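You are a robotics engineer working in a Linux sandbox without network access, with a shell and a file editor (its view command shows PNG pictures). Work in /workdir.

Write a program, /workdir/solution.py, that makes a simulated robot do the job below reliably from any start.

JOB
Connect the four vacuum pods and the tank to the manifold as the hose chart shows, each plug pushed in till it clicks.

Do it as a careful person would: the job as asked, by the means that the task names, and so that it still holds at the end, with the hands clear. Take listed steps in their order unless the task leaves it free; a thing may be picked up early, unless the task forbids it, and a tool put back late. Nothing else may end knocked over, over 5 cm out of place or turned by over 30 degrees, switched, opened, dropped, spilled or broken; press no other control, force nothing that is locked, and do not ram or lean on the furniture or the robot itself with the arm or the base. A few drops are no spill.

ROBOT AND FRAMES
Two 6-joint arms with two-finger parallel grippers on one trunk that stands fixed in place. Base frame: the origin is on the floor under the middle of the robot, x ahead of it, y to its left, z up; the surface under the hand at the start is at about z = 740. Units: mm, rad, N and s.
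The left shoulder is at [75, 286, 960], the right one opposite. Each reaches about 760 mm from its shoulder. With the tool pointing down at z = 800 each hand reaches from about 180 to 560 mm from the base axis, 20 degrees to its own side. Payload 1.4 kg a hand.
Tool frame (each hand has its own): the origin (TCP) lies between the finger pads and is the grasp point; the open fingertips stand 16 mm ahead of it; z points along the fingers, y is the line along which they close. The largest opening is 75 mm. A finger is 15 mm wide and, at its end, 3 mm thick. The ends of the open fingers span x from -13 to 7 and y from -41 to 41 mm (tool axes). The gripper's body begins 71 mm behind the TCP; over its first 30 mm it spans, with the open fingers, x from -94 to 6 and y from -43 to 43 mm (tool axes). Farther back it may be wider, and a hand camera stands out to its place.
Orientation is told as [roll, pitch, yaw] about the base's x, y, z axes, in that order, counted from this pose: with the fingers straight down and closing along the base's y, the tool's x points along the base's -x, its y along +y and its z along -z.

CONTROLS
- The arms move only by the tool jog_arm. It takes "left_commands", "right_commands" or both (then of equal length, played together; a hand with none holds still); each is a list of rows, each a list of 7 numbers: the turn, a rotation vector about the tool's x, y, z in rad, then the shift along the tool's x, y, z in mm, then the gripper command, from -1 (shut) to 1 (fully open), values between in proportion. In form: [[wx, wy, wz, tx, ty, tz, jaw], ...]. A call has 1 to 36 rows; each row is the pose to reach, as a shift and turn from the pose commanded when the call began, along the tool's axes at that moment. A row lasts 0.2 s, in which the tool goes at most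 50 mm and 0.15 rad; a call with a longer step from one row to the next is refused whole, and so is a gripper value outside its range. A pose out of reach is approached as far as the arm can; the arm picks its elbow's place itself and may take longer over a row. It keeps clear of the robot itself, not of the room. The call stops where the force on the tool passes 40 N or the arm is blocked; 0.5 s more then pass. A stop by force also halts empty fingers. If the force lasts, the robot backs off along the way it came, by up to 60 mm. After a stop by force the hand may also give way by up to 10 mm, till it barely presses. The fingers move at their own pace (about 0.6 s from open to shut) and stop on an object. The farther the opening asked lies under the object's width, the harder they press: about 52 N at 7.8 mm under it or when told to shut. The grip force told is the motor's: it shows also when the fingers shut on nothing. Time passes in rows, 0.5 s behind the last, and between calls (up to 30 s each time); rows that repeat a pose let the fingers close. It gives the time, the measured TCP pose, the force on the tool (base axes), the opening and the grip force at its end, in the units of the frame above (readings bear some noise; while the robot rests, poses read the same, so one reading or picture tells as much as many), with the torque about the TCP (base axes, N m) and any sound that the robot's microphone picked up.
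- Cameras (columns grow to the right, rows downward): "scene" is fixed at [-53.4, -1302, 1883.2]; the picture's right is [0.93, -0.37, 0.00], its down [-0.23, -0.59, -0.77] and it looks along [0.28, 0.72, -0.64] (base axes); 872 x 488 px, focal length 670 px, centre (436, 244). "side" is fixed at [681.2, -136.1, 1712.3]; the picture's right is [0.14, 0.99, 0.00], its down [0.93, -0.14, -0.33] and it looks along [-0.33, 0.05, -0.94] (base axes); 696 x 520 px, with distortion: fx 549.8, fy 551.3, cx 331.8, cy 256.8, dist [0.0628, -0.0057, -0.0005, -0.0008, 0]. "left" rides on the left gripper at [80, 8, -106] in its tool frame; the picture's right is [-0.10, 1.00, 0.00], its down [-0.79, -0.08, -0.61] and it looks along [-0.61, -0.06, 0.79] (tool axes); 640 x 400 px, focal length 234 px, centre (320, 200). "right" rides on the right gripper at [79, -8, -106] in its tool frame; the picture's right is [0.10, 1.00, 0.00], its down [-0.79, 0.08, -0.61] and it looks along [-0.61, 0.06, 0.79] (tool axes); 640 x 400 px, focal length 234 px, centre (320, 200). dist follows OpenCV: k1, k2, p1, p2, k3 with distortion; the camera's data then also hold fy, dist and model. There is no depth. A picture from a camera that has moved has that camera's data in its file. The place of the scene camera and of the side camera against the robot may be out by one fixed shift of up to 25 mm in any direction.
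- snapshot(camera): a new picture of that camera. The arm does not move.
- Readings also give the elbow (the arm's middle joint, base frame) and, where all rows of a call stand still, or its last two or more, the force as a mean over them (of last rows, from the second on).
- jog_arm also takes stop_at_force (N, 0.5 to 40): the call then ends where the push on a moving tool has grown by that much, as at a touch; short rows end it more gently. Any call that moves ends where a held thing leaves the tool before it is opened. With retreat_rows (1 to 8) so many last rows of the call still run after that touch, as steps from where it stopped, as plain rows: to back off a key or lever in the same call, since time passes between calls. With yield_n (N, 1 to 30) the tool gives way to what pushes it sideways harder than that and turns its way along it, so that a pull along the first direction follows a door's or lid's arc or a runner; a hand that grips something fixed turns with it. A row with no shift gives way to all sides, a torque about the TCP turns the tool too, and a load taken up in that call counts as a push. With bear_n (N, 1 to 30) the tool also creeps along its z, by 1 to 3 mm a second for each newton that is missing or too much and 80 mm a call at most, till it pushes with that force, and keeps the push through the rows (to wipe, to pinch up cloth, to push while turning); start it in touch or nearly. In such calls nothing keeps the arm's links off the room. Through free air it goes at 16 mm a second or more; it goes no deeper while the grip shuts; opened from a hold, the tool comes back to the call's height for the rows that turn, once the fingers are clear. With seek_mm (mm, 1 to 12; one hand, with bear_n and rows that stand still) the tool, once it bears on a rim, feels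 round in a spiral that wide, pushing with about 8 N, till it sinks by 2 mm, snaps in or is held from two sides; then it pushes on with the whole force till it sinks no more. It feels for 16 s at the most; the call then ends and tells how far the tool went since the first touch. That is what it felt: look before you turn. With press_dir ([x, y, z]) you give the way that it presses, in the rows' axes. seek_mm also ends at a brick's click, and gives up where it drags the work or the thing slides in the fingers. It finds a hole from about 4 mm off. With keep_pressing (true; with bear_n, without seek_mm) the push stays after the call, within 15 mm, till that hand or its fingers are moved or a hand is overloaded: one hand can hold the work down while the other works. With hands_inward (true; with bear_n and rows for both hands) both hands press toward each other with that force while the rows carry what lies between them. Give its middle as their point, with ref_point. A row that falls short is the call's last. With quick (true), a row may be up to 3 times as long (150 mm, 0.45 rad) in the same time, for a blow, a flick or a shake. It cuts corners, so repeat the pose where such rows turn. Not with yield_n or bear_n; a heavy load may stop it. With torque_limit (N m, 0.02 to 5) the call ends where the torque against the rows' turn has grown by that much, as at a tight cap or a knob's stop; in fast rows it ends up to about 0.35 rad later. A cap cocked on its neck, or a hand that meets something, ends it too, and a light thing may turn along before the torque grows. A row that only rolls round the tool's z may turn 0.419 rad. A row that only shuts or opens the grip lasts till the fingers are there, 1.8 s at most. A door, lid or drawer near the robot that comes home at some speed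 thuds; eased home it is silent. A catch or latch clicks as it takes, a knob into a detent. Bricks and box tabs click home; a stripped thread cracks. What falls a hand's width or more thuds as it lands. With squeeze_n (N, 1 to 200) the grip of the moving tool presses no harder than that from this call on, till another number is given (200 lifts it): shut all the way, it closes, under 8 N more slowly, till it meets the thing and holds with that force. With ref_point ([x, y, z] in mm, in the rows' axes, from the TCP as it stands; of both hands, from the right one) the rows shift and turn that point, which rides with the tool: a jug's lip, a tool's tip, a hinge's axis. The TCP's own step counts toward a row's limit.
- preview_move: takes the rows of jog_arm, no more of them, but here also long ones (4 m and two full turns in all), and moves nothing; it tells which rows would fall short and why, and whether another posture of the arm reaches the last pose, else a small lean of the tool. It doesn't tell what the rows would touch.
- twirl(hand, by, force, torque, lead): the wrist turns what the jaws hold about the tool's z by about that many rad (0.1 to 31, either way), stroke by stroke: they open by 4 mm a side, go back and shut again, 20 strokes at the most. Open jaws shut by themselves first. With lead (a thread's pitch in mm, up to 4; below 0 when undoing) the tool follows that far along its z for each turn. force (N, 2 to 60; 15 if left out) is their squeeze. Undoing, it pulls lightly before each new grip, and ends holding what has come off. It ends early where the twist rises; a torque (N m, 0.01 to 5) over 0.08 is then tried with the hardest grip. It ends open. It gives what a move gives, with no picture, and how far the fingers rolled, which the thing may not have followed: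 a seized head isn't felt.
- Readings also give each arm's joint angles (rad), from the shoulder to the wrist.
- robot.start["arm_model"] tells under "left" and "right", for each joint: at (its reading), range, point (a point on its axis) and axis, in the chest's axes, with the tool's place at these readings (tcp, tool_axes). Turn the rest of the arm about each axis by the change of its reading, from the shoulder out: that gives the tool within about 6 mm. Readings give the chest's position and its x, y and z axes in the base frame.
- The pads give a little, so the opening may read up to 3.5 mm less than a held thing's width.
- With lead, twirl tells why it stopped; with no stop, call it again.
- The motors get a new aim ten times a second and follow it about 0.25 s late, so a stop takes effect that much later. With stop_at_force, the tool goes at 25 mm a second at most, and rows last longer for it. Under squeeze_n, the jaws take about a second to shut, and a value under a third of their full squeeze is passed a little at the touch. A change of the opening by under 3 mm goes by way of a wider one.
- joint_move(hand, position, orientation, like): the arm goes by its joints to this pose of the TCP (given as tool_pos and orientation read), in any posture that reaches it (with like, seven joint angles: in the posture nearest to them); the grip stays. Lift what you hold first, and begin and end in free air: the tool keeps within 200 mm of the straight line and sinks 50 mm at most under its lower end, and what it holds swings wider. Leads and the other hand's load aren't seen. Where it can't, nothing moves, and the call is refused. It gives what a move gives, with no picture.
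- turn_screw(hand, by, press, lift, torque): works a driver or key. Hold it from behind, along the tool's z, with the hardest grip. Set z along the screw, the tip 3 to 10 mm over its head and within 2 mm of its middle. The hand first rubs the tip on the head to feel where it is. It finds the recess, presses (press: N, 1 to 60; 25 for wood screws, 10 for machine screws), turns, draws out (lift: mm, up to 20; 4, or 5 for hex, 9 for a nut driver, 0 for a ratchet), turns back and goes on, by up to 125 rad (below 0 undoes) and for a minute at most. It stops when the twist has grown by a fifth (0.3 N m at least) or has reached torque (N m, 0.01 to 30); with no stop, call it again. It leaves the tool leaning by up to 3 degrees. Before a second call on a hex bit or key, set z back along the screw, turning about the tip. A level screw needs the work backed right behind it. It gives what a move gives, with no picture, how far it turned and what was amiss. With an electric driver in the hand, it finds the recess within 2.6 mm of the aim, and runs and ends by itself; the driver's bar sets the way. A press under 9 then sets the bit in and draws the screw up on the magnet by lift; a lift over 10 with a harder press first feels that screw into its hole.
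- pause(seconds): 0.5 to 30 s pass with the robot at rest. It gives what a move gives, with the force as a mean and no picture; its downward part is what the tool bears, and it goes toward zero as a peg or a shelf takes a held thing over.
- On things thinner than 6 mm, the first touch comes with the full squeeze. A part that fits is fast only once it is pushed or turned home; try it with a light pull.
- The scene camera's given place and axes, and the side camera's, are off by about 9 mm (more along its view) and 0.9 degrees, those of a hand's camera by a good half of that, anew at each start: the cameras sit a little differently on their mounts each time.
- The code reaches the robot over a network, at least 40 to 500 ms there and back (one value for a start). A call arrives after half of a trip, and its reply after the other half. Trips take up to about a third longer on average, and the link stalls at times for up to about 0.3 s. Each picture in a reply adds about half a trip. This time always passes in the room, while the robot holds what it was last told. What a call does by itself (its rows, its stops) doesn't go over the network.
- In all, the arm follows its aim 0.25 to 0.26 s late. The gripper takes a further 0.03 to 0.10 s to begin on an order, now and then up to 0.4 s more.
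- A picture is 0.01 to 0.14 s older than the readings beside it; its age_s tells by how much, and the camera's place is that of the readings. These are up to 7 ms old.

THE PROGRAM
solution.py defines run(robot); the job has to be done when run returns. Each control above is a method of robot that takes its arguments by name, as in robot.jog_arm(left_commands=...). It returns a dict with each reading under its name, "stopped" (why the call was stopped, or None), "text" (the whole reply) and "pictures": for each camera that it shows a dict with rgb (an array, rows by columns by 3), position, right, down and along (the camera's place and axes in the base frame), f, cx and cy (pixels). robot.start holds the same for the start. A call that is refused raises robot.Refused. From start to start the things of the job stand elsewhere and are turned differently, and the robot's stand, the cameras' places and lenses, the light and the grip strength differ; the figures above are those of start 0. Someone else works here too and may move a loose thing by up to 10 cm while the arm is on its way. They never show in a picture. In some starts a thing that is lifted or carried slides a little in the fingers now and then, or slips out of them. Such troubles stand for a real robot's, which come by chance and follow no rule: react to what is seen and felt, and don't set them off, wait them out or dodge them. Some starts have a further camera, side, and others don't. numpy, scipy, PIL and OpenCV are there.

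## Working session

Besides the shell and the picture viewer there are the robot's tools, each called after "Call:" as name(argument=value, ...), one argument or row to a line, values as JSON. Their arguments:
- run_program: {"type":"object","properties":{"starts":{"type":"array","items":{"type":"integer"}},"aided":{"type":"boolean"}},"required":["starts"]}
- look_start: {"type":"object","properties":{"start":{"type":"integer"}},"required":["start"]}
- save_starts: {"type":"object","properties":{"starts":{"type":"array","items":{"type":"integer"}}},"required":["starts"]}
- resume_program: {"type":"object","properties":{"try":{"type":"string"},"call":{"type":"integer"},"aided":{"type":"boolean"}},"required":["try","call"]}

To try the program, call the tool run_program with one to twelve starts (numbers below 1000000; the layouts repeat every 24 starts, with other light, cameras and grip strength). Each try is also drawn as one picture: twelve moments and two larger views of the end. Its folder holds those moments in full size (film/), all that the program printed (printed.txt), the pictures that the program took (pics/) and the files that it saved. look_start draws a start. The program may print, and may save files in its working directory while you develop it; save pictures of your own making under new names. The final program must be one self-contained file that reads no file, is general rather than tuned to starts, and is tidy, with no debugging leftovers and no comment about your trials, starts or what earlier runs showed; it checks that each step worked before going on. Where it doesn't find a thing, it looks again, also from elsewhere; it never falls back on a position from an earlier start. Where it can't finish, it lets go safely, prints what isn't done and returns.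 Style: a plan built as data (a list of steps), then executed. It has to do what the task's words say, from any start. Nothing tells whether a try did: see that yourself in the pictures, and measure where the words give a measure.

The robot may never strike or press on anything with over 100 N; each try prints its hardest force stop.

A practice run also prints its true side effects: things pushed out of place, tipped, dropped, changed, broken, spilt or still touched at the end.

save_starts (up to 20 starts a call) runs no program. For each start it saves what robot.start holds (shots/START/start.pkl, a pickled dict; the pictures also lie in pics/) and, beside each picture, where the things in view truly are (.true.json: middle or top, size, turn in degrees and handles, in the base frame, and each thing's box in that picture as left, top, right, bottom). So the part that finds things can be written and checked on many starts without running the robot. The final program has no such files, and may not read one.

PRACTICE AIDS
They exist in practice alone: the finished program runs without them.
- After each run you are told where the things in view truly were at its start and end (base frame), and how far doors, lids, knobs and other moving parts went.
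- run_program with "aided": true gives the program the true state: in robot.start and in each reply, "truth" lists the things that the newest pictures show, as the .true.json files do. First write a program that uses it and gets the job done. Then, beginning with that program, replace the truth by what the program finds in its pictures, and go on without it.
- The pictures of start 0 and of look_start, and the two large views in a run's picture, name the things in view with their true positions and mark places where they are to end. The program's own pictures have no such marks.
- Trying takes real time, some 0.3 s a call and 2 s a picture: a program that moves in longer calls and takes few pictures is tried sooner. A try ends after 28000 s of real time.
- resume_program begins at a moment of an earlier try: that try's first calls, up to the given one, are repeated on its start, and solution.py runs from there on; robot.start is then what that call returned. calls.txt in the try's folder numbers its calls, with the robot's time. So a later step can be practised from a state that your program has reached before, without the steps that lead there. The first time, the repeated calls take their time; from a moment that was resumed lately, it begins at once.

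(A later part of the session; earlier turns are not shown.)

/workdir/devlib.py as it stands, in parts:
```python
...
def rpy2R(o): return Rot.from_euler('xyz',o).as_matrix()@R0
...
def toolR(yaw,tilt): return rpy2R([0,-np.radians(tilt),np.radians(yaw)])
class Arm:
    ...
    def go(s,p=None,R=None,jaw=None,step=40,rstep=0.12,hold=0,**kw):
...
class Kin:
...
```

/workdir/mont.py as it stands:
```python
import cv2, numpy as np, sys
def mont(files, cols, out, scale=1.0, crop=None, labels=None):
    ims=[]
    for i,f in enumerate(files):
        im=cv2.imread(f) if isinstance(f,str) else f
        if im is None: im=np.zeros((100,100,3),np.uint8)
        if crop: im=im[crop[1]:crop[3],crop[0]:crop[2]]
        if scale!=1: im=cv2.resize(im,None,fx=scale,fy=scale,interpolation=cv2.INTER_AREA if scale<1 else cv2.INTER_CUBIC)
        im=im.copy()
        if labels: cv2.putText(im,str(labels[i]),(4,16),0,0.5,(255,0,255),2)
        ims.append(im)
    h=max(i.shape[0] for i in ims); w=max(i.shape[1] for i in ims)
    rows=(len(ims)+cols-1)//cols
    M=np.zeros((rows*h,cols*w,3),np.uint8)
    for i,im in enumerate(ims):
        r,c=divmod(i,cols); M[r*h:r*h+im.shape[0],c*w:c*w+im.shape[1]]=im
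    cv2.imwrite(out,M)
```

```bash
cd /workdir; cat $(ls -d runs/* | tail -1)/printed.txt | grep -v "^right go"
```

```text
left go [ 250.  300. 1000.] meas [ 251.7  300.2 1002.2] err [1.7 0.2 2.2] [ 0.6 -0.1  0.8] F [4.8, -0.8, 1.8] gap 75.3 stop None t 2.1 rt 1.3 []
    a fk-meas [-0.1  0.5 -0. ] qmeas [ 296.  212. 1898.  753. 1657.  281.] cmd-meas mrad [  3.   -2.1  13.7 -67.9  15.1   0.5]
    pause fk-meas [0.1 0.1 0.1] qmeas [ 297.  211. 1902.  707. 1665.  281.] cmd-meas mrad [  2.3  -1.6   9.6 -21.8   6.8   0.8]
    pause fk-meas [0.3 0.1 0.3] qmeas [ 297.  212. 1901.  708. 1665.  281.] cmd-meas mrad [  2.1  -1.9  10.4 -22.3   6.8   0.6]
    b fk-meas [0.3 0.3 0.1] qmeas [ 264.  538. 1889.  386. 1664.  256.] cmd-meas mrad [ -3.2   4.9  -8.9  -5.8  -5.2 -10.4]
    (0, 0, -2) fk-meas [-0.   0.1  0. ] qmeas [ 264.  545. 1885.  383. 1664.  257.] cmd-meas mrad [ -3.6   2.8  -3.4  -9.1  -5.3 -10.8]
    (0, 0, -2) fk-meas [-0.1  0.2 -0.3] qmeas [ 263.  549. 1883.  380. 1662.  255.] cmd-meas mrad [ -2.4   2.9   1.5 -12.6  -3.3  -9.5]
    (0, 0, -2) fk-meas [ 0.3  0.4 -0.2] qmeas [ 261.  551. 1885.  373. 1662.  253.] cmd-meas mrad [ -0.2   5.3   1.4 -12.8  -3.   -7.4]
    (0, 0, 2) fk-meas [0.1 0.3 0.1] qmeas [ 261.  551. 1885.  373. 1663.  253.] cmd-meas mrad [-0.4  0.8 -0.4 -5.5 -3.3 -7.4]
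    (0, 0, 2) fk-meas [-0.2  0.  -0.3] qmeas [ 262.  551. 1880.  373. 1664.  254.] cmd-meas mrad [-1.4 -3.6  1.9  0.5 -4.7 -8. ]
    (0, 0, 2) fk-meas [ 0.1 -0.  -0.4] qmeas [ 262.  547. 1881.  374. 1663.  255.] cmd-meas mrad [-1.3 -3.4 -1.1  6.5 -4.2 -9.5]
    (0, 0, 2) fk-meas [ 0.5  0.3 -0. ] qmeas [ 262.  544. 1876.  381. 1662.  253.] cmd-meas mrad [-0.6 -5.6  0.8  6.  -3.  -7.1]
    (0, 2, 0) fk-meas [-0.2 -0.1 -0. ] qmeas [ 265.  545. 1875.  382. 1663.  254.] cmd-meas mrad [ 0.8 -4.2 -1.   6.8 -1.9 -3.8]
    (0, 2, 0) fk-meas [-0.1 -0.  -0.2] qmeas [ 273.  546. 1869.  389. 1664.  255.] cmd-meas mrad [-1.7 -4.2  2.1  1.5 -1.8  0.2]
    (0, 2, 0) fk-meas [0.4 0.4 0.1] qmeas [ 276.  545. 1870.  387. 1666.  257.] cmd-meas mrad [-0.5 -1.3 -2.   4.9 -1.6  2.4]
    (0, -2, 0) fk-meas [0.3 0.2 0. ] qmeas [ 272.  545. 1871.  387. 1663.  254.] cmd-meas mrad [-0.9 -2.8  0.8  3.9 -0.1  1.2]
    (0, -2, 0) fk-meas [ 0.4  0.1 -0. ] qmeas [ 267.  545. 1871.  389. 1665.  256.] cmd-meas mrad [-1.6 -4.4  3.6 -0.2 -3.8 -5.3]
    (0, -2, 0) fk-meas [0.7 0.5 0.5] qmeas [ 261.  545. 1876.  386. 1663.  253.] cmd-meas mrad [-0.4 -5.8  0.7  1.  -3.6 -7.4]
    (0, -2, 0) fk-meas [-0.2 -0.1 -0.1] qmeas [ 257.  545. 1877.  387. 1663.  250.] cmd-meas mrad [-1.1 -8.1  2.9 -1.6 -5.6 -9.2]
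    (3, 0, 0) fk-meas [ 0.2  0.1 -0. ] qmeas [ 255.  546. 1868.  389. 1662.  248.] cmd-meas mrad [-0.7  0.3 -2.6  2.9 -5.6 -9.1]
    (3, 0, 0) fk-meas [ 0.1  0.3 -0.3] qmeas [ 254.  552. 1853.  390. 1662.  247.] cmd-meas mrad [-2.1  3.8 -2.8  7.8 -6.1 -9.6]
    (3, 0, 0) fk-meas [-0.3  0.4 -0.3] qmeas [ 252.  563. 1836.  396. 1662.  246.] cmd-meas mrad [ -1.6   1.3  -1.4   7.9  -6.  -10.2]
    (-3, 0, 0) fk-meas [ 0.1 -0.4  0. ] qmeas [ 254.  563. 1842.  398. 1662.  246.] cmd-meas mrad [-1.7 -7.4  8.3 -0.5 -6.3 -8.2]
    (-3, 0, 0) fk-meas [0.3 0.3 0.4] qmeas [ 254.  554. 1858.  398. 1663.  247.] cmd-meas mrad [-0.1 -8.2  6.8 -6.3 -5.7 -7.4]
    (-3, 0, 0) fk-meas [0.2 0.6 0.4] qmeas [ 256.  546. 1875.  394. 1663.  247.] cmd-meas mrad [ 0.3 -8.5  4.6 -8.  -5.9 -5.5]
    (-3, 0, 0) fk-meas [-0.2 -0.  -0.5] qmeas [ 257.  537. 1889.  395. 1662.  246.] cmd-meas mrad [  0.6  -9.2   6.1 -14.4  -3.4  -2.8]
    1 fk-meas [-0.3 -0.1 -0.1] qmeas [ 298.  557. 1940.  439. 1724.  306.] cmd-meas mrad [-0.4 11.1 -5.7 10.8  4.   7.2]
    -1 fk-meas [0.4 0.3 0.3] qmeas [ 221.  494. 1854.  320. 1602.  184.] cmd-meas mrad [ -3.   -5.4   1.  -10.1 -14.1 -11.2]
    1 fk-meas [ 0.3  0.1 -0.1] qmeas [ 302.  561. 1942.  435. 1717.  307.] cmd-meas mrad [-4.1  7.4 -7.7 15.4 11.3  5.7]
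    -1 fk-meas [0.3 0.2 0. ] qmeas [ 218.  494. 1855.  321. 1598.  184.] cmd-meas mrad [ -0.2  -6.1  -0.3 -10.4 -10.2 -10.8]
    dither fk-meas [-0.2 -0.  -0.2] qmeas [ 258.  527. 1897.  379. 1655.  238.] cmd-meas mrad [ 0.1  1.3 -1.7  1.3  3.6  4.8]
[-0.29999418  0.3000006   0.09998702]
    dither fk-meas [-0.1 -0.1  0.2] qmeas [ 258.  526. 1898.  381. 1656.  241.] cmd-meas mrad [ 0.3  2.  -2.9 -0.7  2.2  2. ]
[-0.99999418 -0.0999994  -0.00001298]
    dither fk-meas [0.2 0.1 0.4] qmeas [ 260.  528. 1890.  382. 1662.  246.] cmd-meas mrad [-2.   0.3  4.6 -1.9 -4.2 -3.5]
[1.30000582 0.6000006  1.19998702]
```

```bash
cd /workdir; cat > pnp.py <<'E'
import json,pickle,numpy as np
from scipy.optimize import least_squares
from devlib import *
np.set_printoptions(suppress=True,linewidth=200,precision=1)
for s in range(24):
    d=pickle.load(open(f'shots/{s}/start.pkl','rb'))
    out=''
    for c in ('left','right'):
        p=d['pictures'][c];T=json.load(open(f'shots/{s}/pics/000_{c}.true.json'))['things']
        X=[];U=[]
        for t in T:
            if 'plug' in t['name'] and 'box' in t:
                b=t['box']
                if b[0]<0 or b[2]>640 or b[1]<0: continue
                X.append(t['centre']);U.append([(b[0]+b[2])/2,(b[1]+b[3])/2])
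        X=np.array(X);U=np.array(U);Rc=np.array([p['right'],p['down'],p['along']]).T
        if len(X)<6: out+=' '*60; continue
        def res(v):
            Y=(X-p['position']-v[3:])@(Rot.from_rotvec(v[:3]).as_matrix()@Rc)
            return np.r_[(Y[:,:2]/Y[:,2:]*p['f']+[320,200]-U).ravel(),v[3:]/30]
        r=least_squares(res,np.zeros(6),loss='soft_l1');v=r.x
        tcp=np.array(d[c+'_tool_pos']);e=Rot.from_rotvec(v[:3]).apply(tcp-p['position'])+p['position']+v[3:]-tcp
        out+=f" {c[0]} n{len(X)} rms{np.sqrt(np.mean(r.fun**2)):.1f} rot{np.degrees(v[:3])} cam{v[3:]} tcp{e}"
    print(s,out)
E
python3 pnp.py
```

```text
0  l n10 rms0.3 rot[ 2.5  0.8 -2.9] cam[2.  5.6 0.7] tcp[ 0.1  6.3 -0.7] r n9 rms0.2 rot[-1.3  0.8 -2.3] cam[1.5 3.1 2.8] tcp[ 0.3 -2.6  1.6]
1  l n8 rms0.3 rot[ 0.3 -0.8  1.2] cam[  2.5  -7.6 -17.7] tcp[  4.1  -5.4 -16.6] r n9 rms0.3 rot[ 0.2 -1.2 -0.5] cam[-8.7  3.2 -0.4] tcp[-6.4  2.8  1.4]
2  l n10 rms0.3 rot[ 1.6  4.3 -0.9] cam[6.4 9.  4.9] tcp[-2.  10.9 -1. ] r n10 rms0.6 rot[ 2.7 -2.6 -4.2] cam[-2.2 11.2 -6.5] tcp[ 3.   9.9 -2.4]
3  l n8 rms0.3 rot[-0.2 -2.  -1.9] cam[-4.6 -1.2  2.3] tcp[-1.3 -4.2  5.2] r n8 rms0.2 rot[ 1.  -0.4 -0.3] cam[-0.6 -1.8  0.2] tcp[ 0.3 -0.6  1. ]
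4  l n9 rms0.2 rot[-0.8 -1.5 -4.2] cam[-6.9  0.1  2.9] tcp[-5.  -7.2  5.3] r n9 rms1.6 rot[ 3.5  1.2 -0.2] cam[ 15.6 -12.6   6. ] tcp[13.4 -6.5  5.1]
5  l n10 rms0.4 rot[-0.7 -1.6 -2.1] cam[ 0.2  2.3 -1.6] tcp[ 2.8 -2.   0.8] r n10 rms0.5 rot[ 0.8  1.5 -2.2] cam[-6.6 -7.6  5.3] tcp[-9.  -9.2  3.3]
6  l n10 rms0.1 rot[ 0.  -1.3 -2.8] cam[-7.9  3.8  2.9] tcp[-6.  -0.2  4.7] r n10 rms1.2 rot[1.4 3.2 2.3] cam[  7.2 -12.   18.5] tcp[ 0.9 -6.4 14.6]
7  l n8 rms0.2 rot[2.  1.4 1.3] cam[0.6 6.6 5. ] tcp[-2.  12.2  2.8] r n10 rms0.2 rot[-1.2  1.1  0.3] cam[ 5.  -6.6 -5.1] tcp[ 3.  -8.6 -6.7]
8  l n10 rms1.9 rot[1.1 4.6 0.2] cam[25.1 -1.5 10.7] tcp[16.3  0.9  4.5] r n10 rms0.3 rot[-1.5  0.5  5. ] cam[  2.3 -12.7   3. ] tcp[ 0.3 -8.5  2. ]
9  l n9 rms0.6 rot[2.5 1.4 2.6] cam[-2.6  0.4  5. ] tcp[-5.   8.8  2.8] r n10 rms0.2 rot[-0.9 -0.1  1.2] cam[ 0.5 -1.2 -1.7] tcp[ 0.6 -1.1 -1.7]
10  l n10 rms0.3 rot[ 0.2 -0.   1.4] cam[-6.7  1.8  1.8] tcp[-6.4  4.2  1.8] r n10 rms1.4 rot[ 1.5  0.9 -0.9] cam[ 8.1 -6.9  6.4] tcp[ 6.6 -5.3  5.5]
11  l n9 rms0.6 rot[-0.  -2.2  1.1] cam[ 2.1 -3.1  2.4] tcp[ 6.3 -1.6  5.6] r n10 rms1.2 rot[-0.3  2.6 -0.6] cam[11.9 -4.3  6.4] tcp[ 7.1 -5.7  2.7]
12  l n9 rms2.6 rot[ 1.   0.1 -2.2] cam[-4.   4.1  0.7] tcp[-4.6  3.   0.3] r n9 rms0.3 rot[ 0.   0.5 -3.1] cam[ 5.6  1.5 -2.9] tcp[ 5.  -2.7 -3.6]
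13  l n10 rms0.3 rot[ 0.7  0.3 -2.1] cam[ 3.9  0.5 -8.9] tcp[ 3.  -1.2 -9.5] r n9 rms0.6 rot[-0.2  2.9 -1.7] cam[ 9.2 -3.1  6.1] tcp[ 4.  -5.8  2.1]
14  l n8 rms2.0 rot[ 0.9  1.3 -1.5] cam[ 9.1  8.9 -1.4] tcp[ 6.5  8.4 -3.3] r n10 rms0.2 rot[-3.8  1.6 -1.2] cam[ 8.4 -0.3  0.8] tcp[ 5.5 -9.  -1.7]
15  l n10 rms0.7 rot[-1.2  1.8  0.3] cam[8.3 0.5 0.8] tcp[ 5.  -1.3 -1.5] r n9 rms0.4 rot[-2.   0.1 -0.4] cam[ 5.4  3.5 -5.3] tcp[ 5.3 -0.8 -5.7]
16  l n9 rms1.0 rot[ 1.4  7.1 -3.7] cam[35.8  8.6 13.6] tcp[21.5  6.7  4.4] r n10 rms0.2 rot[-0.4  1.7  1.1] cam[12.  -4.3  5.6] tcp[ 8.6 -3.6  3.2]
17                                                              r n10 rms1.2 rot[ 3.1  6.1 -3.9] cam[30.3  1.7  9. ] tcp[19.3  2.6  1.6]
18  l n10 rms0.2 rot[-2.9 -1.7  1.6] cam[-11.5  -6.7  -1.7] tcp[-8.  -9.8  1.3] r n10 rms0.2 rot[ 1.4 -0.2 -0.3] cam[-5.7 -4.8 -0.1] tcp[-5.4 -2.6  0.3]
19  l n10 rms2.2 rot[ 5.1  4.3 -0.5] cam[27.9  3.8  8. ] tcp[19.5 12.9  1.9] r n10 rms1.0 rot[-2.2  5.7  0.2] cam[28.6  4.7 11.5] tcp[17.7  0.8  3.9]
20  l n9 rms0.3 rot[ 1.4  0.9 -4.2] cam[0.4 4.4 2. ] tcp[-2.   1.3  0.5] r n10 rms0.6 rot[-1.7  0.7 -1.9] cam[-1.   2.9  6.3] tcp[-2.1 -2.9  5.2]
21  l n9 rms0.3 rot[ 0.2 -0.6  0.3] cam[-0.8  3.7 -1.7] tcp[ 0.4  4.6 -0.9] r n10 rms1.6 rot[-2.   5.  -0.5] cam[ 12.3 -12.6   3. ] tcp[  2.7 -17.   -3.8]
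22  l n9 rms1.1 rot[3.5 3.  0.3] cam[11.8 11.7  7.1] tcp[ 6.2 18.8  2.8] r n9 rms1.2 rot[-1.8  0.6  2.6] cam[-1.1 -5.2  1.5] tcp[-2.7 -4.9  0.4]
23  l n7 rms2.1 rot[ 1.5 -0.7 -5. ] cam[ 1.2  7.2 -1.2] tcp[ 1.7  3.  -0.4] r n8 rms1.3 rot[-1.2  1.1 -1.6] cam[ 5.1  3.8 -3.7] tcp[ 3.2 -0.8 -5.4]
```

```bash
cd /workdir; cat > solution.py <<'E'
import sys; sys.path.insert(0,'/workdir')
from devlib import *
np.set_printoptions(suppress=True,linewidth=200)
def run(robot):
    A={s:Arm(robot,s) for s in('left','right')};K={s:Kin(robot.start,s) for s in A}
    log=[]
    def shot(s,p,yaw,tilt):
        a=A[s];a.go(p,toolR(yaw,tilt),hold=2,step=45,rstep=.14)
        r=robot.snapshot(camera=s)
        log.append(dict(side=s,pic=r['pictures'][s],read={k:v for k,v in a.last.items() if k!='pictures'},cmd=(a.p,a.R)))
    for s,sg in(('right',-1),('left',1)):
        o='left' if s=='right' else 'right'
        A[o].go([250,-sg*380,1020],toolR(0,0))
        c=-90
        for x,y,z,yaw,tilt in [(300,200,980,0,0),(350,330,920,0,15),(380,200,880,0,25),(400,50,860,0,25),(440,30,800,0,20),(440,150,800,0,20),(440,300,800,0,20),(440,300,800,20,10),(400,300,830,70,15),(360,300,830,-60,15),(360,150,850,-90,10),(360,100,850,60,10),(340,100,900,0,0),(340,200,900,0,35)]:
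            shot(s,[x,c+sg*y,z],sg*yaw,tilt)
    pickle.dump((robot.start,log),open('log.pkl','wb'))
E
```

```text
(no output)
```

Call:
run_program(
  starts=[0,6],
)

```text
start 0: the program ran to its end; ended at 77 s after 58 calls; force stops 0; side effects: none; picture: runs/005_start0/film.png
truly, at the start (base frame, mm): red hose middle [384.0, -190.0, 746.0]; red hose plug middle [330.0, 63.0, 748.0], turned -66.0 degrees; red hose plug middle [397.0, -451.0, 747.0], turned 107.0 degrees; yellow hose middle [265.0, -76.0, 744.0]; yellow hose plug middle [246.0, 185.0, 747.0], turned 17.0 degrees; yellow hose plug middle [285.0, -337.0, 747.0], turned 152.0 degrees; green hose middle [449.0, -162.0, 746.0]; green hose plug middle [486.0, 97.0, 747.0], turned 95.0 degrees; green hose plug middle [439.0, -422.0, 747.0], turned 82.0 degrees; blue hose middle [414.0, -31.0, 744.0]; blue hose plug middle [370.0, 227.0, 747.0], turned 100.0 degrees; blue hose plug middle [489.0, -280.0, 747.0], turned 139.0 degrees; black hose middle [387.0, 11.0, 746.0]; black hose plug middle [474.0, 256.0, 747.0], turned 45.0 degrees; black hose plug middle [330.0, -241.0, 747.0], turned 156.0 degrees; hose chart middle [765.0, -195.0, 873.0], turned -85.0 degrees
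truly, at the end (base frame, mm): red hose middle [384.0, -190.0, 746.0]; red hose plug middle [330.0, 63.0, 748.0], turned -66.0 degrees; red hose plug middle [397.0, -451.0, 747.0], turned 107.0 degrees; yellow hose middle [265.0, -76.0, 744.0]; yellow hose plug middle [246.0, 185.0, 747.0], turned 17.0 degrees; yellow hose plug middle [285.0, -337.0, 747.0], turned 152.0 degrees; green hose middle [449.0, -162.0, 746.0]; green hose plug middle [486.0, 97.0, 747.0], turned 95.0 degrees; green hose plug middle [439.0, -422.0, 747.0], turned 82.0 degrees; blue hose middle [414.0, -31.0, 744.0]; blue hose plug middle [370.0, 227.0, 747.0], turned 100.0 degrees; blue hose plug middle [489.0, -280.0, 747.0], turned 139.0 degrees; black hose middle [387.0, 11.0, 746.0]; black hose plug middle [474.0, 256.0, 747.0], turned 45.0 degrees; black hose plug middle [330.0, -241.0, 747.0], turned 156.0 degrees
-1.2, 1.0] gap 75.2 stop None t 32.6 rt 3.9 []
right go [ 340. -190.  900.] meas [ 341.8 -190.7  899.6] err [ 1.8 -0.7 -0.4] [-0.3 -0.5 -0.9] F [-5.5, -2.1, -1.0] gap 75.2 stop None t 35.6 rt 2.1 []
right go [ 340. -290.  900.] meas [ 337.4 -291.5  898.9] err [-2.6 -1.5 -1.1] [-0.3  0.7 -0.7] F [4.4, 1.0, 2.3] gap 75.2 stop None t 37.9 rt 1.6 []
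right go [ 250. -380. 1020.] meas [ 258.6 -379.5 1017.8] err [ 8.6  0.5 -2.2] [-0.  -2.3 -1.2] F [-3.0, 1.5, -3.1] gap 75.2 stop None t 40.0 rt 1.6 []
left go [300. 110. 980.] meas [297.6 107.6 981.8] err [-2.4 -2.4  1.8] [-0.4  0.  -0.6] F [-5.3, 4.3, -2.5] gap 75.3 stop None t 42.5 rt 1.9 []
left go [350. 240. 920.] meas [349.1 238.6 918.8] err [-0.9 -1.4 -1.2] [-0.1  0.7  0.7] F [5.5, -1.8, 1.7] gap 75.3 stop None t 44.6 rt 1.8 []
left go [380. 110. 880.] meas [376.3 107.5 882.8] err [-3.7 -2.5  2.8] [-0.1  0.5 -0.6] F [-4.7, 3.7, 0.4] gap 75.3 stop None t 46.7 rt 1.7 []
left go [400. -40. 860.] meas [401.2 -44.2 860.5] err [ 1.2 -4.2  0.5] [-0.7 -0.1 -0.5] F [-6.0, 7.6, -0.5] gap 75.3 stop None t 48.8 rt 1.7 []
left go [440. -60. 800.] meas [441.7 -62.4 802. ] err [ 1.7 -2.4  2. ] [-0.3 -0.7  0.7] F [-5.2, 6.6, 0.1] gap 75.3 stop None t 50.5 rt 1.2 []
left go [440.  60. 800.] meas [439.7  60.4 797.3] err [-0.3  0.4 -2.7] [0.5 0.4 0.7] F [6.7, -4.6, -2.4] gap 75.3 stop None t 52.5 rt 1.7 []
left go [440. 210. 800.] meas [438.6 211.1 799.8] err [-1.4  1.1 -0.2] [0.5 0.6 0.7] F [6.5, -1.0, -2.5] gap 75.3 stop None t 54.6 rt 1.8 []
left go [440. 210. 800.] meas [441.5 209.8 801.9] err [ 1.5 -0.2  1.9] [-0.  -0.3 -0.7] F [-7.1, 0.8, 0.8] gap 75.3 stop None t 56.5 rt 1.3 []
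left go [400. 210. 830.] meas [399.7 209.7 829.1] err [-0.3 -0.3 -0.9] [-0.2  0.2 -0.4] F [4.4, -0.1, -2.5] gap 75.3 stop None t 59.2 rt 1.8 []
left go [360. 210. 830.] meas [360.5 211.1 829.1] err [ 0.5  1.1 -0.9] [ 0.2 -0.2  0.8] F [1.0, -0.5, -2.5] gap 75.3 stop None t 63.9 rt 2.9 []
left go [360.  60. 850.] meas [358.4  58.2 849.6] err [-1.6 -1.8 -0.4] [-0.4  0.1  0.8] F [-6.4, 3.9, -0.3] gap 75.3 stop None t 66.0 rt 1.3 []
left go [360.  10. 850.] meas [359.9   9.5 851.1] err [-0.1 -0.5  1.1] [-0.5 -0.2 -0.5] F [-0.8, 1.6, 1.2] gap 75.3 stop None t 71.1 rt 3.7 []
left go [340.  10. 900.] meas [342.3  11.4 901.9] err [2.3 1.4 1.9] [ 0.1 -0.7  0.8] F [-4.7, 5.4, -0.8] gap 75.3 stop None t 74.1 rt 2.8 []
left go [340. 110. 900.] meas [336.5 110.2 899.3] err [-3.5  0.2 -0.7] [-0.1  0.8  0.2] F [3.0, -4.8, 0.8] gap 75.3 stop None t 76.4 rt 2.1 []

start 6: the program ran to its end; ended at 92 s after 58 calls; force stops 0; side effects: none; picture: runs/005_start6/film.png
truly, at the start (base frame, mm): red hose middle [357.0, -127.0, 744.0]; red hose plug middle [360.0, 134.0, 747.0], turned 91.0 degrees; red hose plug middle [357.0, -389.0, 747.0], turned 85.0 degrees; yellow hose middle [257.0, -12.0, 744.0]; yellow hose plug middle [258.0, 250.0, 747.0], turned 13.0 degrees; yellow hose plug middle [256.0, -274.0, 747.0], turned 147.0 degrees; green hose middle [480.0, -16.0, 744.0]; green hose plug middle [492.0, 245.0, 747.0], turned 97.0 degrees; green hose plug middle [475.0, -278.0, 747.0], turned 79.0 degrees; blue hose middle [451.0, 71.0, 744.0]; blue hose plug middle [489.0, 330.0, 747.0], turned 68.0 degrees; blue hose plug middle [413.0, -188.0, 747.0], turned 102.0 degrees; black hose middle [385.0, 45.0, 744.0]; black hose plug middle [391.0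, 306.0, 747.0], turned 94.0 degrees; black hose plug middle [400.0, -216.0, 747.0], turned 93.0 degrees; hose chart middle [721.0, -113.0, 873.0], turned -82.0 degrees
truly, at the end (base frame, mm): red hose middle [357.0, -127.0, 744.0]; red hose plug middle [360.0, 134.0, 747.0], turned 91.0 degrees; red hose plug middle [357.0, -389.0, 747.0], turned 85.0 degrees; yellow hose middle [257.0, -12.0, 744.0]; yellow hose plug middle [258.0, 250.0, 747.0], turned 13.0 degrees; yellow hose plug middle [256.0, -274.0, 747.0], turned 147.0 degrees; green hose middle [480.0, -16.0, 744.0]; green hose plug middle [492.0, 245.0, 747.0], turned 97.0 degrees; green hose plug middle [475.0, -278.0, 747.0], turned 79.0 degrees; blue hose middle [451.0, 71.0, 744.0]; blue hose plug middle [489.0, 330.0, 747.0], turned 68.0 degrees; blue hose plug middle [413.0, -188.0, 747.0], turned 102.0 degrees; black hose middle [385.0, 45.0, 744.0]; black hose plug middle [391.0, 306.0, 747.0], turned 94.0 degrees; black hose plug middle [400.0, -216.0, 747.0], turned 93.0 degrees; hose chart middle [721.0, -113.0, 873.0], turned -82.0 degrees
, 1.0] gap 74.9 stop None t 38.9 rt 3.9 []
right go [ 340. -190.  900.] meas [ 340.8 -190.8  899.8] err [ 0.8 -0.8 -0.2] [-0.2 -0.6 -0.8] F [-5.5, -2.7, -1.1] gap 74.9 stop None t 42.4 rt 2.5 []
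right go [ 340. -290.  900.] meas [ 336.7 -291.   898.3] err [-3.3 -1.  -1.7] [-0.1  0.7 -0.9] F [4.0, 1.5, 0.8] gap 74.9 stop None t 45.2 rt 1.9 []
right go [ 250. -380. 1020.] meas [ 259.8 -380.  1017. ] err [ 9.8  0.  -3. ] [-0.1 -2.2 -1. ] F [-4.5, 1.9, -2.1] gap 74.9 stop None t 47.8 rt 2.0 []
left go [300. 110. 980.] meas [299.6 109.4 980. ] err [-0.4 -0.6  0. ] [-0.3  0.2 -0.5] F [-5.3, 3.1, -2.6] gap 75.0 stop None t 50.6 rt 2.3 []
left go [350. 240. 920.] meas [347.7 239.6 917.8] err [-2.3 -0.4 -2.2] [-0.1  0.9  0.5] F [5.4, -1.7, 1.5] gap 75.0 stop None t 53.3 rt 1.8 []
left go [380. 110. 880.] meas [376.7 110.9 880.3] err [-3.3  0.9  0.3] [-0.3  0.7 -0.5] F [-1.8, 2.3, 1.4] gap 75.0 stop None t 55.9 rt 2.0 []
left go [400. -40. 860.] meas [400.7 -41.9 862.9] err [ 0.7 -1.9  2.9] [-0.6  0.  -0.6] F [-5.9, 7.1, -0.5] gap 75.0 stop None t 58.6 rt 1.6 []
left go [440. -60. 800.] meas [441.4 -60.6 804.6] err [ 1.4 -0.6  4.6] [-0.6 -0.7  0.4] F [-8.5, 9.4, -0.8] gap 75.0 stop None t 60.9 rt 1.3 []
left go [440.  60. 800.] meas [437.7  63.9 797.6] err [-2.3  3.9 -2.4] [0.4 0.5 0.5] F [7.7, -5.0, -1.8] gap 75.0 stop None t 63.3 rt 2.3 []
left go [440. 210. 800.] meas [437.  210.8 800.4] err [-3.   0.8  0.4] [0.3 0.7 0.6] F [6.0, -1.5, -1.7] gap 75.0 stop None t 66.0 rt 1.4 []
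left go [440. 210. 800.] meas [441.7 208.9 801.9] err [ 1.7 -1.1  1.9] [-0.2 -0.6 -0.6] F [-1.4, -0.1, 0.7] gap 75.0 stop None t 68.5 rt 1.6 []
left go [400. 210. 830.] meas [400.4 209.1 827.9] err [ 0.4 -0.9 -2.1] [-0.4  0.1 -0.4] F [6.1, -0.9, -1.9] gap 75.0 stop None t 71.8 rt 2.4 []
left go [360. 210. 830.] meas [362.2 211.6 828.1] err [ 2.2  1.6 -1.9] [ 0.  -0.4  0.8] F [5.1, -2.6, -2.0] gap 75.0 stop None t 77.0 rt 4.4 []
left go [360.  60. 850.] meas [359.2  57.6 851.9] err [-0.8 -2.4  1.9] [-0.8 -0.1  0.4] F [-6.5, 4.1, 0.2] gap 75.0 stop None t 79.7 rt 2.2 []
left go [360.  10. 850.] meas [360.5   8.9 851.6] err [ 0.5 -1.1  1.6] [-0.4 -0.  -0.3] F [0.8, 0.0, 0.8] gap 75.0 stop None t 85.3 rt 3.8 []
left go [340.  10. 900.] meas [342.3   9.6 900.9] err [ 2.3 -0.4  0.9] [-0.1 -0.4  0.5] F [-6.7, 5.2, -1.2] gap 75.0 stop None t 88.8 rt 2.8 []
left go [340. 110. 900.] meas [335.8 109.1 897.2] err [-4.2 -0.9 -2.8] [-0.2  1.   0.4] F [2.0, -2.4, -1.2] gap 75.0 stop None t 91.7 rt 1.5 []
```

```bash
cd /workdir; python3 -c "
from mont import *
import pickle
st,log=pickle.load(open('runs/005_start0/log.pkl','rb'))
ii=[0,1,2,4,6,8,9,10,13]
mont([log[i]['pic']['rgb'][...,::-1] for i in ii],3,'v/a.png',labels=ii)
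"
```

```text
(no output)
```

View /workdir/v/a.png

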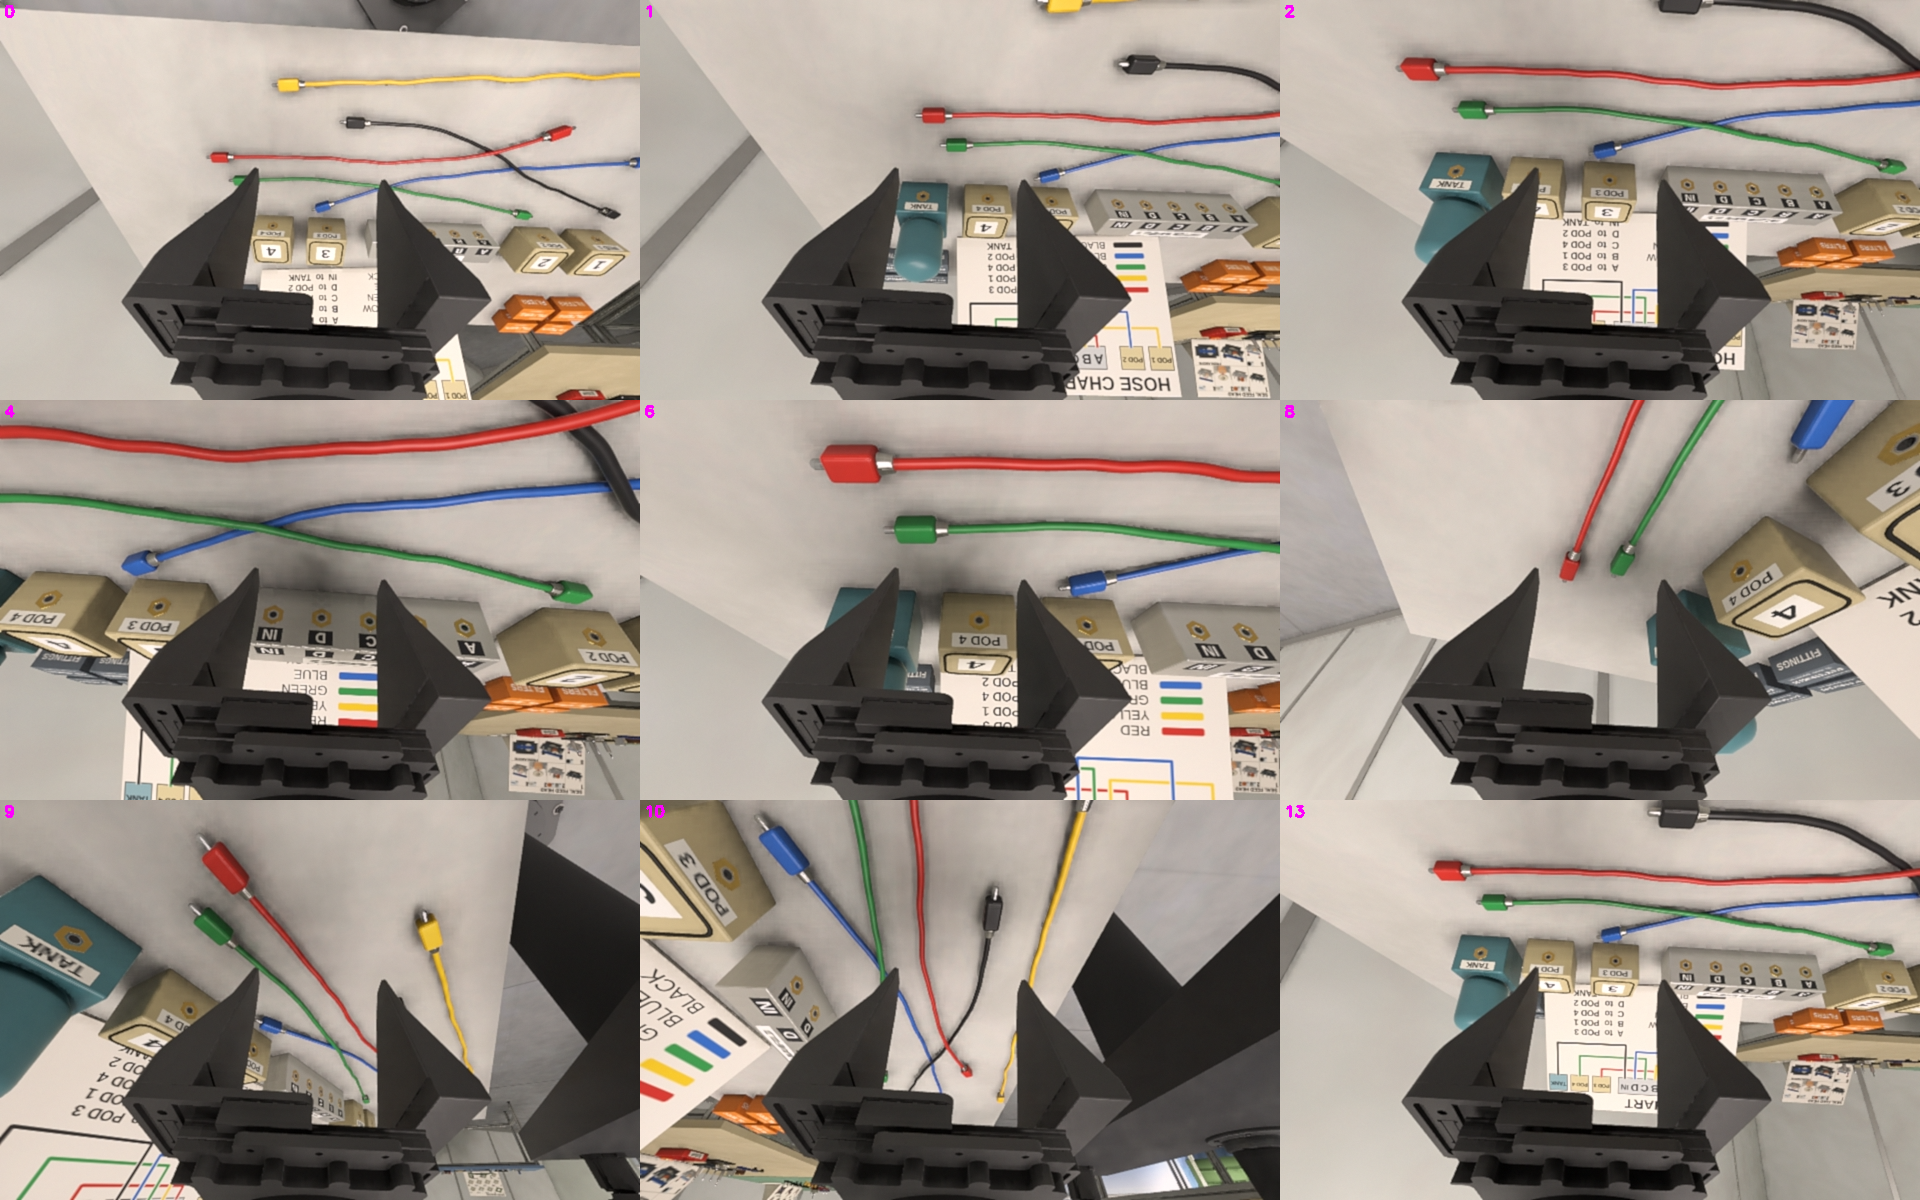

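```bash
cd /workdir; cat > col.py <<'E'
import json,pickle,numpy as np,cv2
np.set_printoptions(suppress=True,linewidth=200,precision=2)
from collections import defaultdict
D=defaultdict(list)
for s in range(24):
    d=pickle.load(open(f'shots/{s}/start.pkl','rb'))
    for c in ('left','right'):
        im=d['pictures'][c]['rgb'].astype(np.float32);T=json.load(open(f'shots/{s}/pics/000_{c}.true.json'))['things']
        w=np.median(im[60:160,150:490].reshape(-1,3),0);D['table'].append(w)
        D['grip'].append(np.median(im[230:280,190:240].reshape(-1,3),0)/w)
        for t in T:
            if 'plug' in t['name'] and 'box' in t:
                b=t['box'];u,v=(b[0]+b[2])//2,(b[1]+b[3])//2
                if 5<u<635 and 5<v<165: D[t['name']].append(np.median(im[v-2:v+3,u-2:u+3].reshape(-1,3),0)/w)
for k,v in D.items():
    v=np.array(v);print(k,len(v),'p5',np.percentile(v,5,0),'med',np.median(v,0),'p95',np.percentile(v,95,0))
E
python3 col.py; python3 -c "
from mont import *
mont([f'shots/{i}/pics/000_right.png' for i in (5,10,13,14,18,22)],3,'v/a.png',labels=(5,10,13,14,18,22))"
```

```text
table 48 p5 [149.1 149.4 148. ] med [185.5 183.5 174. ] p95 [227.9  226.   213.65]
grip 48 p5 [0.23 0.22 0.22] med [0.26 0.26 0.26] p95 [0.29 0.29 0.29]
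red hose plug 64 p5 [0.97 0.29 0.26] med [1.06 0.33 0.3 ] p95 [1.17 0.43 0.41]
yellow hose plug 71 p5 [0.88 0.8  0.23] med [1.24 1.07 0.3 ] p95 [1.34 1.14 0.58]
blue hose plug 52 p5 [0.29 0.5  0.92] med [0.33 0.59 1.08] p95 [0.43 0.68 1.19]
green hose plug 25 p5 [0.31 0.72 0.39] med [0.35 0.8  0.45] p95 [0.41 0.86 0.51]
black hose plug 67 p5 [0.26 0.26 0.27] med [0.31 0.31 0.32] p95 [0.48 0.48 0.49]
```

View /workdir/v/a.png

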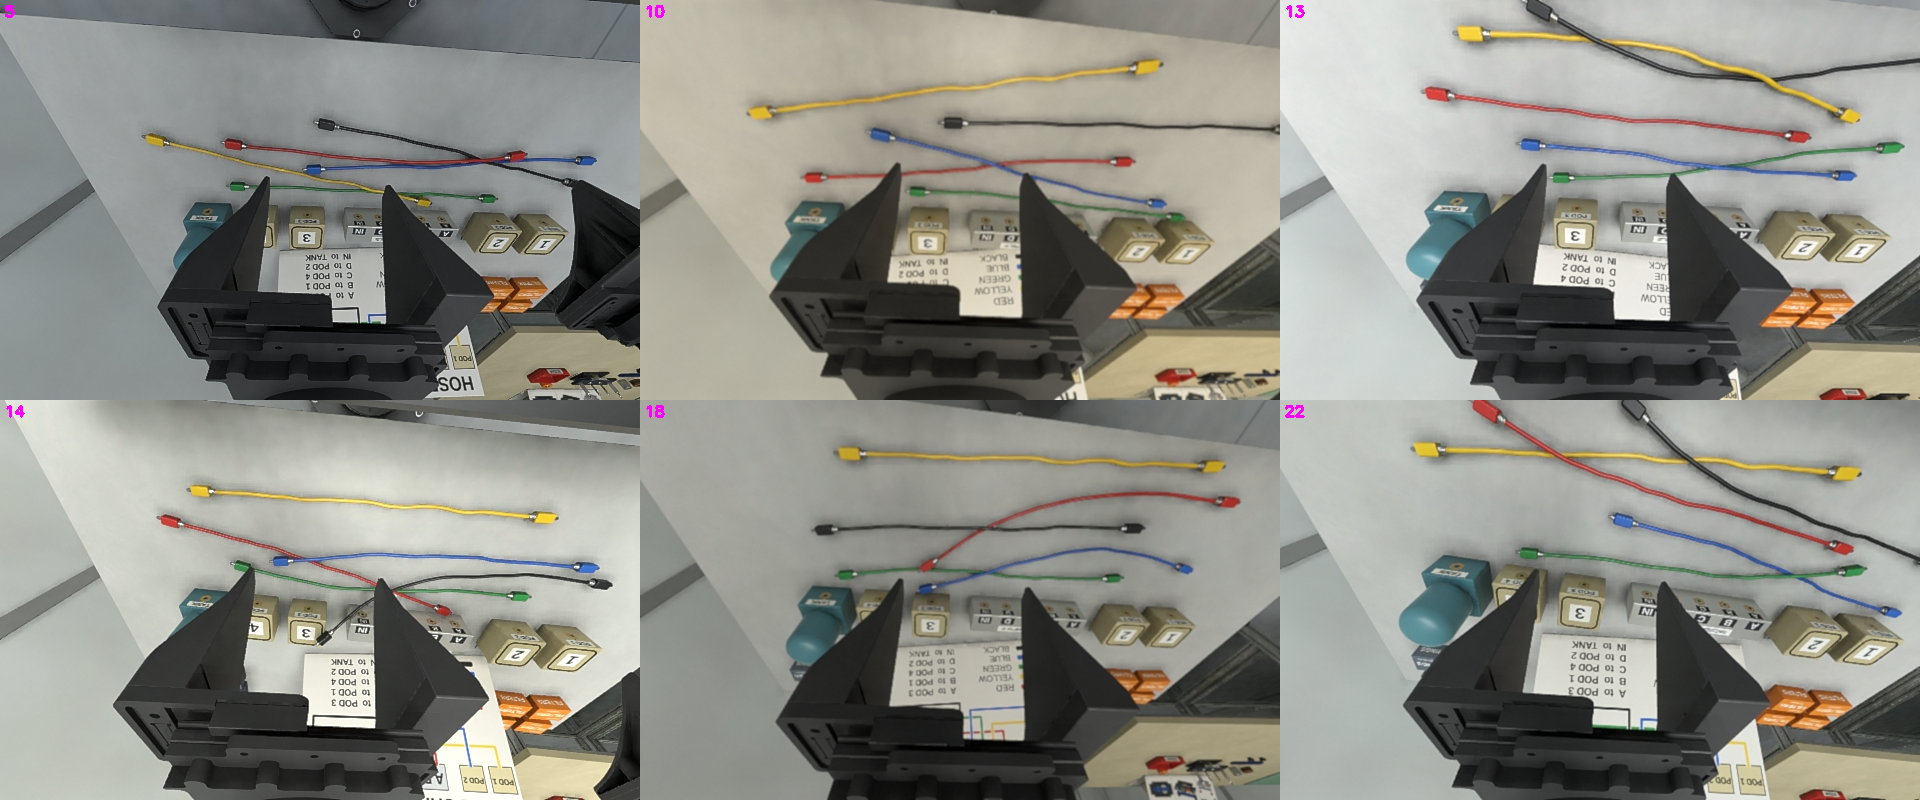

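```bash
cd /workdir; python3 - <<'E'
import pickle,numpy as np
from devlib import *
np.set_printoptions(suppress=True,linewidth=200,precision=2)
for s in range(0,24,3):
    d=pickle.load(open(f'shots/{s}/start.pkl','rb'));o=''
    for c in('left','right'):
        p=d['pictures'][c];R=rpy2R(d[c+'_orientation'])
        o+=f" {R.T@(p['position']-np.array(d[c+'_tool_pos']))} {R.T@p['along']} {R.T@p['right']}"
    print(s,o)
E
cat > vis0.py <<'E'
import numpy as np, cv2
from scipy.optimize import least_squares
from scipy.spatial.transform import Rotation as Rot
HUES={'red':2,'yellow':49,'green':133,'blue':219}
class View:
    def __init__(s,pic):
        s.rgb=pic['rgb'];s.c=np.array(pic['position'],float);s.R=Rot.from_matrix(np.array([pic['right'],pic['down'],pic['along']]).T).as_matrix();s.f=pic['f'];s.pp=np.array([pic['cx']-.5,pic['cy']-.5])
        im=s.rgb.astype(np.float32);top=im[:170:3,::3].reshape(-1,3);top=top[top.min(1)>=np.percentile(top.min(1),50)]
        s.n=im/np.median(top,0).astype(np.float32)
        h=cv2.cvtColor(s.n,cv2.COLOR_RGB2HSV);s.hue,s.sat,s.val=h[...,0],h[...,1],h[...,2];s.chroma=s.sat*s.val
    def proj(s,P):
        Y=(np.asarray(P)-s.c)@s.R;return Y[...,:2]/Y[...,2:]*s.f+s.pp
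    def ray(s,uv):
        uv=np.asarray(uv,float);return np.concatenate([(uv-s.pp)/s.f,np.ones(uv.shape[:-1]+(1,))],-1)@s.R.T
    def onz(s,uv,z):
        r=s.ray(uv);return s.c+r*(z-s.c[2])/r[...,2:]
    def alpha(s,col):
        if col=='black': return np.clip((0.72-s.val)/0.36,0,1)*(s.chroma<0.1)
        c=s.chroma*(np.abs((s.hue-HUES[col]+180)%360-180)<18)
        strong=cv2.dilate(c*(s.sat>(0.45 if col=='green' else .55)),np.ones((5,5)))
        return np.clip(c/np.maximum(strong,.01),0,1)*(strong>.12)
CORN=np.array([[i,j,k] for i in(-1,1) for j in(-1,1) for k in(-1,1)],float)
def sil(view,p,R,uv,half=(14,7.5,7.5),r=2.):
    """signed distance px of pixels from rounded-box outline"""
    d=p-view.c;D=np.linalg.norm(d);d/=D;e1=np.cross(d,view.R[:,0]);e1/=np.linalg.norm(e1);E=np.array([e1,np.cross(d,e1),d]).T
    Q=(p+(CORN*(np.array(half)-r))@R.T-view.c)@E;Q=Q[:,:2]/Q[:,2:]*D
    H=Q[cv2.convexHull(Q.astype(np.float32),returnPoints=False).ravel()]
    X=view.ray(uv)@E;X=X[:,:2]/X[:,2:]*D
    e=np.roll(H,-1,0)-H;w=X[:,None]-H;t=np.clip((w*e).sum(2)/(e*e).sum(1),0,1)
    dist=np.sqrt(((w-t[...,None]*e)**2).sum(2).min(1));cr=e[:,0]*w[...,1]-e[:,1]*w[...,0]
    ins=(cr>0).all(1)|(cr<0).all(1)
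    return (np.where(ins,-dist,dist)-r)*view.f/D
def port_candidates(v):
    out=[];y=(v.n[...,0]-v.n[...,2])/np.maximum(v.val,.15)*((v.hue>25)&(v.hue<58));g=v.n[...,0]
    best=np.zeros_like(y);bs=np.zeros_like(y)
    for r in (2.5,3.2,4,5,6.3,8,10,12.5):
        k=int(r*1.4)+1;d=np.hypot(*np.mgrid[-k:k+1,-k:k+1])/r;ang=np.arctan2(*np.mgrid[-k:k+1,-k:k+1])
        cen=(d<.4).astype(np.float32);cen/=cen.sum();ring=((d>.75)&(d<1.25))
        ys=[];gs=[]
        for a in range(6):
            m=(ring&(np.cos(ang-a*np.pi/3)>.8)).astype(np.float32);m/=m.sum();ys.append(cv2.filter2D(y,-1,m));gs.append(cv2.filter2D(g,-1,m))
        sc=np.minimum(np.min(ys,0)-cv2.filter2D(y,-1,cen)*.5,1-cv2.filter2D(g,-1,cen)/np.maximum(np.min(gs,0),.1))
        bs[sc>best]=r;best=np.maximum(best,sc)
    pk=(best==cv2.dilate(best,np.ones((9,9))))&(best>.2)
    return [(x,y_,bs[y_,x],best[y_,x]) for y_,x in zip(*np.nonzero(pk))]
E
cat > t1.py <<'E'
from vis0 import *;from mont import *;import pickle
st,log=pickle.load(open('runs/005_start0/log.pkl','rb'));ims=[]
for i in (1,2,4,9,15,18):
    v=View(log[i]['pic']);im=v.rgb[...,::-1].copy()
    for x,y,r,s in port_candidates(v): cv2.circle(im,(int(x),int(y)),int(r*1.6),(255,0,255),1)
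    ims.append(im)
mont(ims,3,'v/a.png')
E
python3 t1.py
```

```text
0  [  79.76    7.78 -107.64] [-0.61 -0.06  0.79] [-0.1  1.  -0. ] [  79.74   -6.92 -106.27] [-0.61  0.06  0.79] [ 0.1  1.  -0. ]
3  [  79.71    7.77 -107.42] [-0.61 -0.06  0.79] [-0.09  1.    0.  ] [  80.48   -7.45 -106.22] [-0.61  0.06  0.79] [0.1 1.  0. ]
6  [  79.2     7.98 -107.38] [-0.61 -0.06  0.79] [-0.1  1.  -0. ] [  78.39   -8.01 -103.46] [-0.61  0.06  0.79] [ 0.1  1.  -0. ]
9  [  79.17    7.64 -107.32] [-0.61 -0.06  0.79] [-0.1  1.   0. ] [  79.74   -8.14 -106.39] [-0.61  0.06  0.79] [ 0.1  1.  -0. ]
12  [  79.57    7.91 -106.94] [-0.61 -0.06  0.79] [-0.1  1.   0. ] [  78.99   -8.17 -106.32] [-0.61  0.06  0.79] [0.1 1.  0. ]
15  [  79.45    7.77 -107.62] [-0.61 -0.06  0.79] [-0.1  1.   0. ] [  78.54   -7.83 -106.21] [-0.61  0.06  0.79] [ 0.1  1.  -0. ]
18  [  79.48    7.73 -107.34] [-0.61 -0.06  0.79] [-0.1  1.   0. ] [  78.93   -7.2  -106.35] [-0.61  0.06  0.79] [ 0.1  1.  -0. ]
21  [  79.68    7.96 -107.48] [-0.61 -0.06  0.79] [-0.1  1.   0. ] [  78.78   -7.36 -106.32] [-0.61  0.06  0.79] [0.1 1.  0. ]
```

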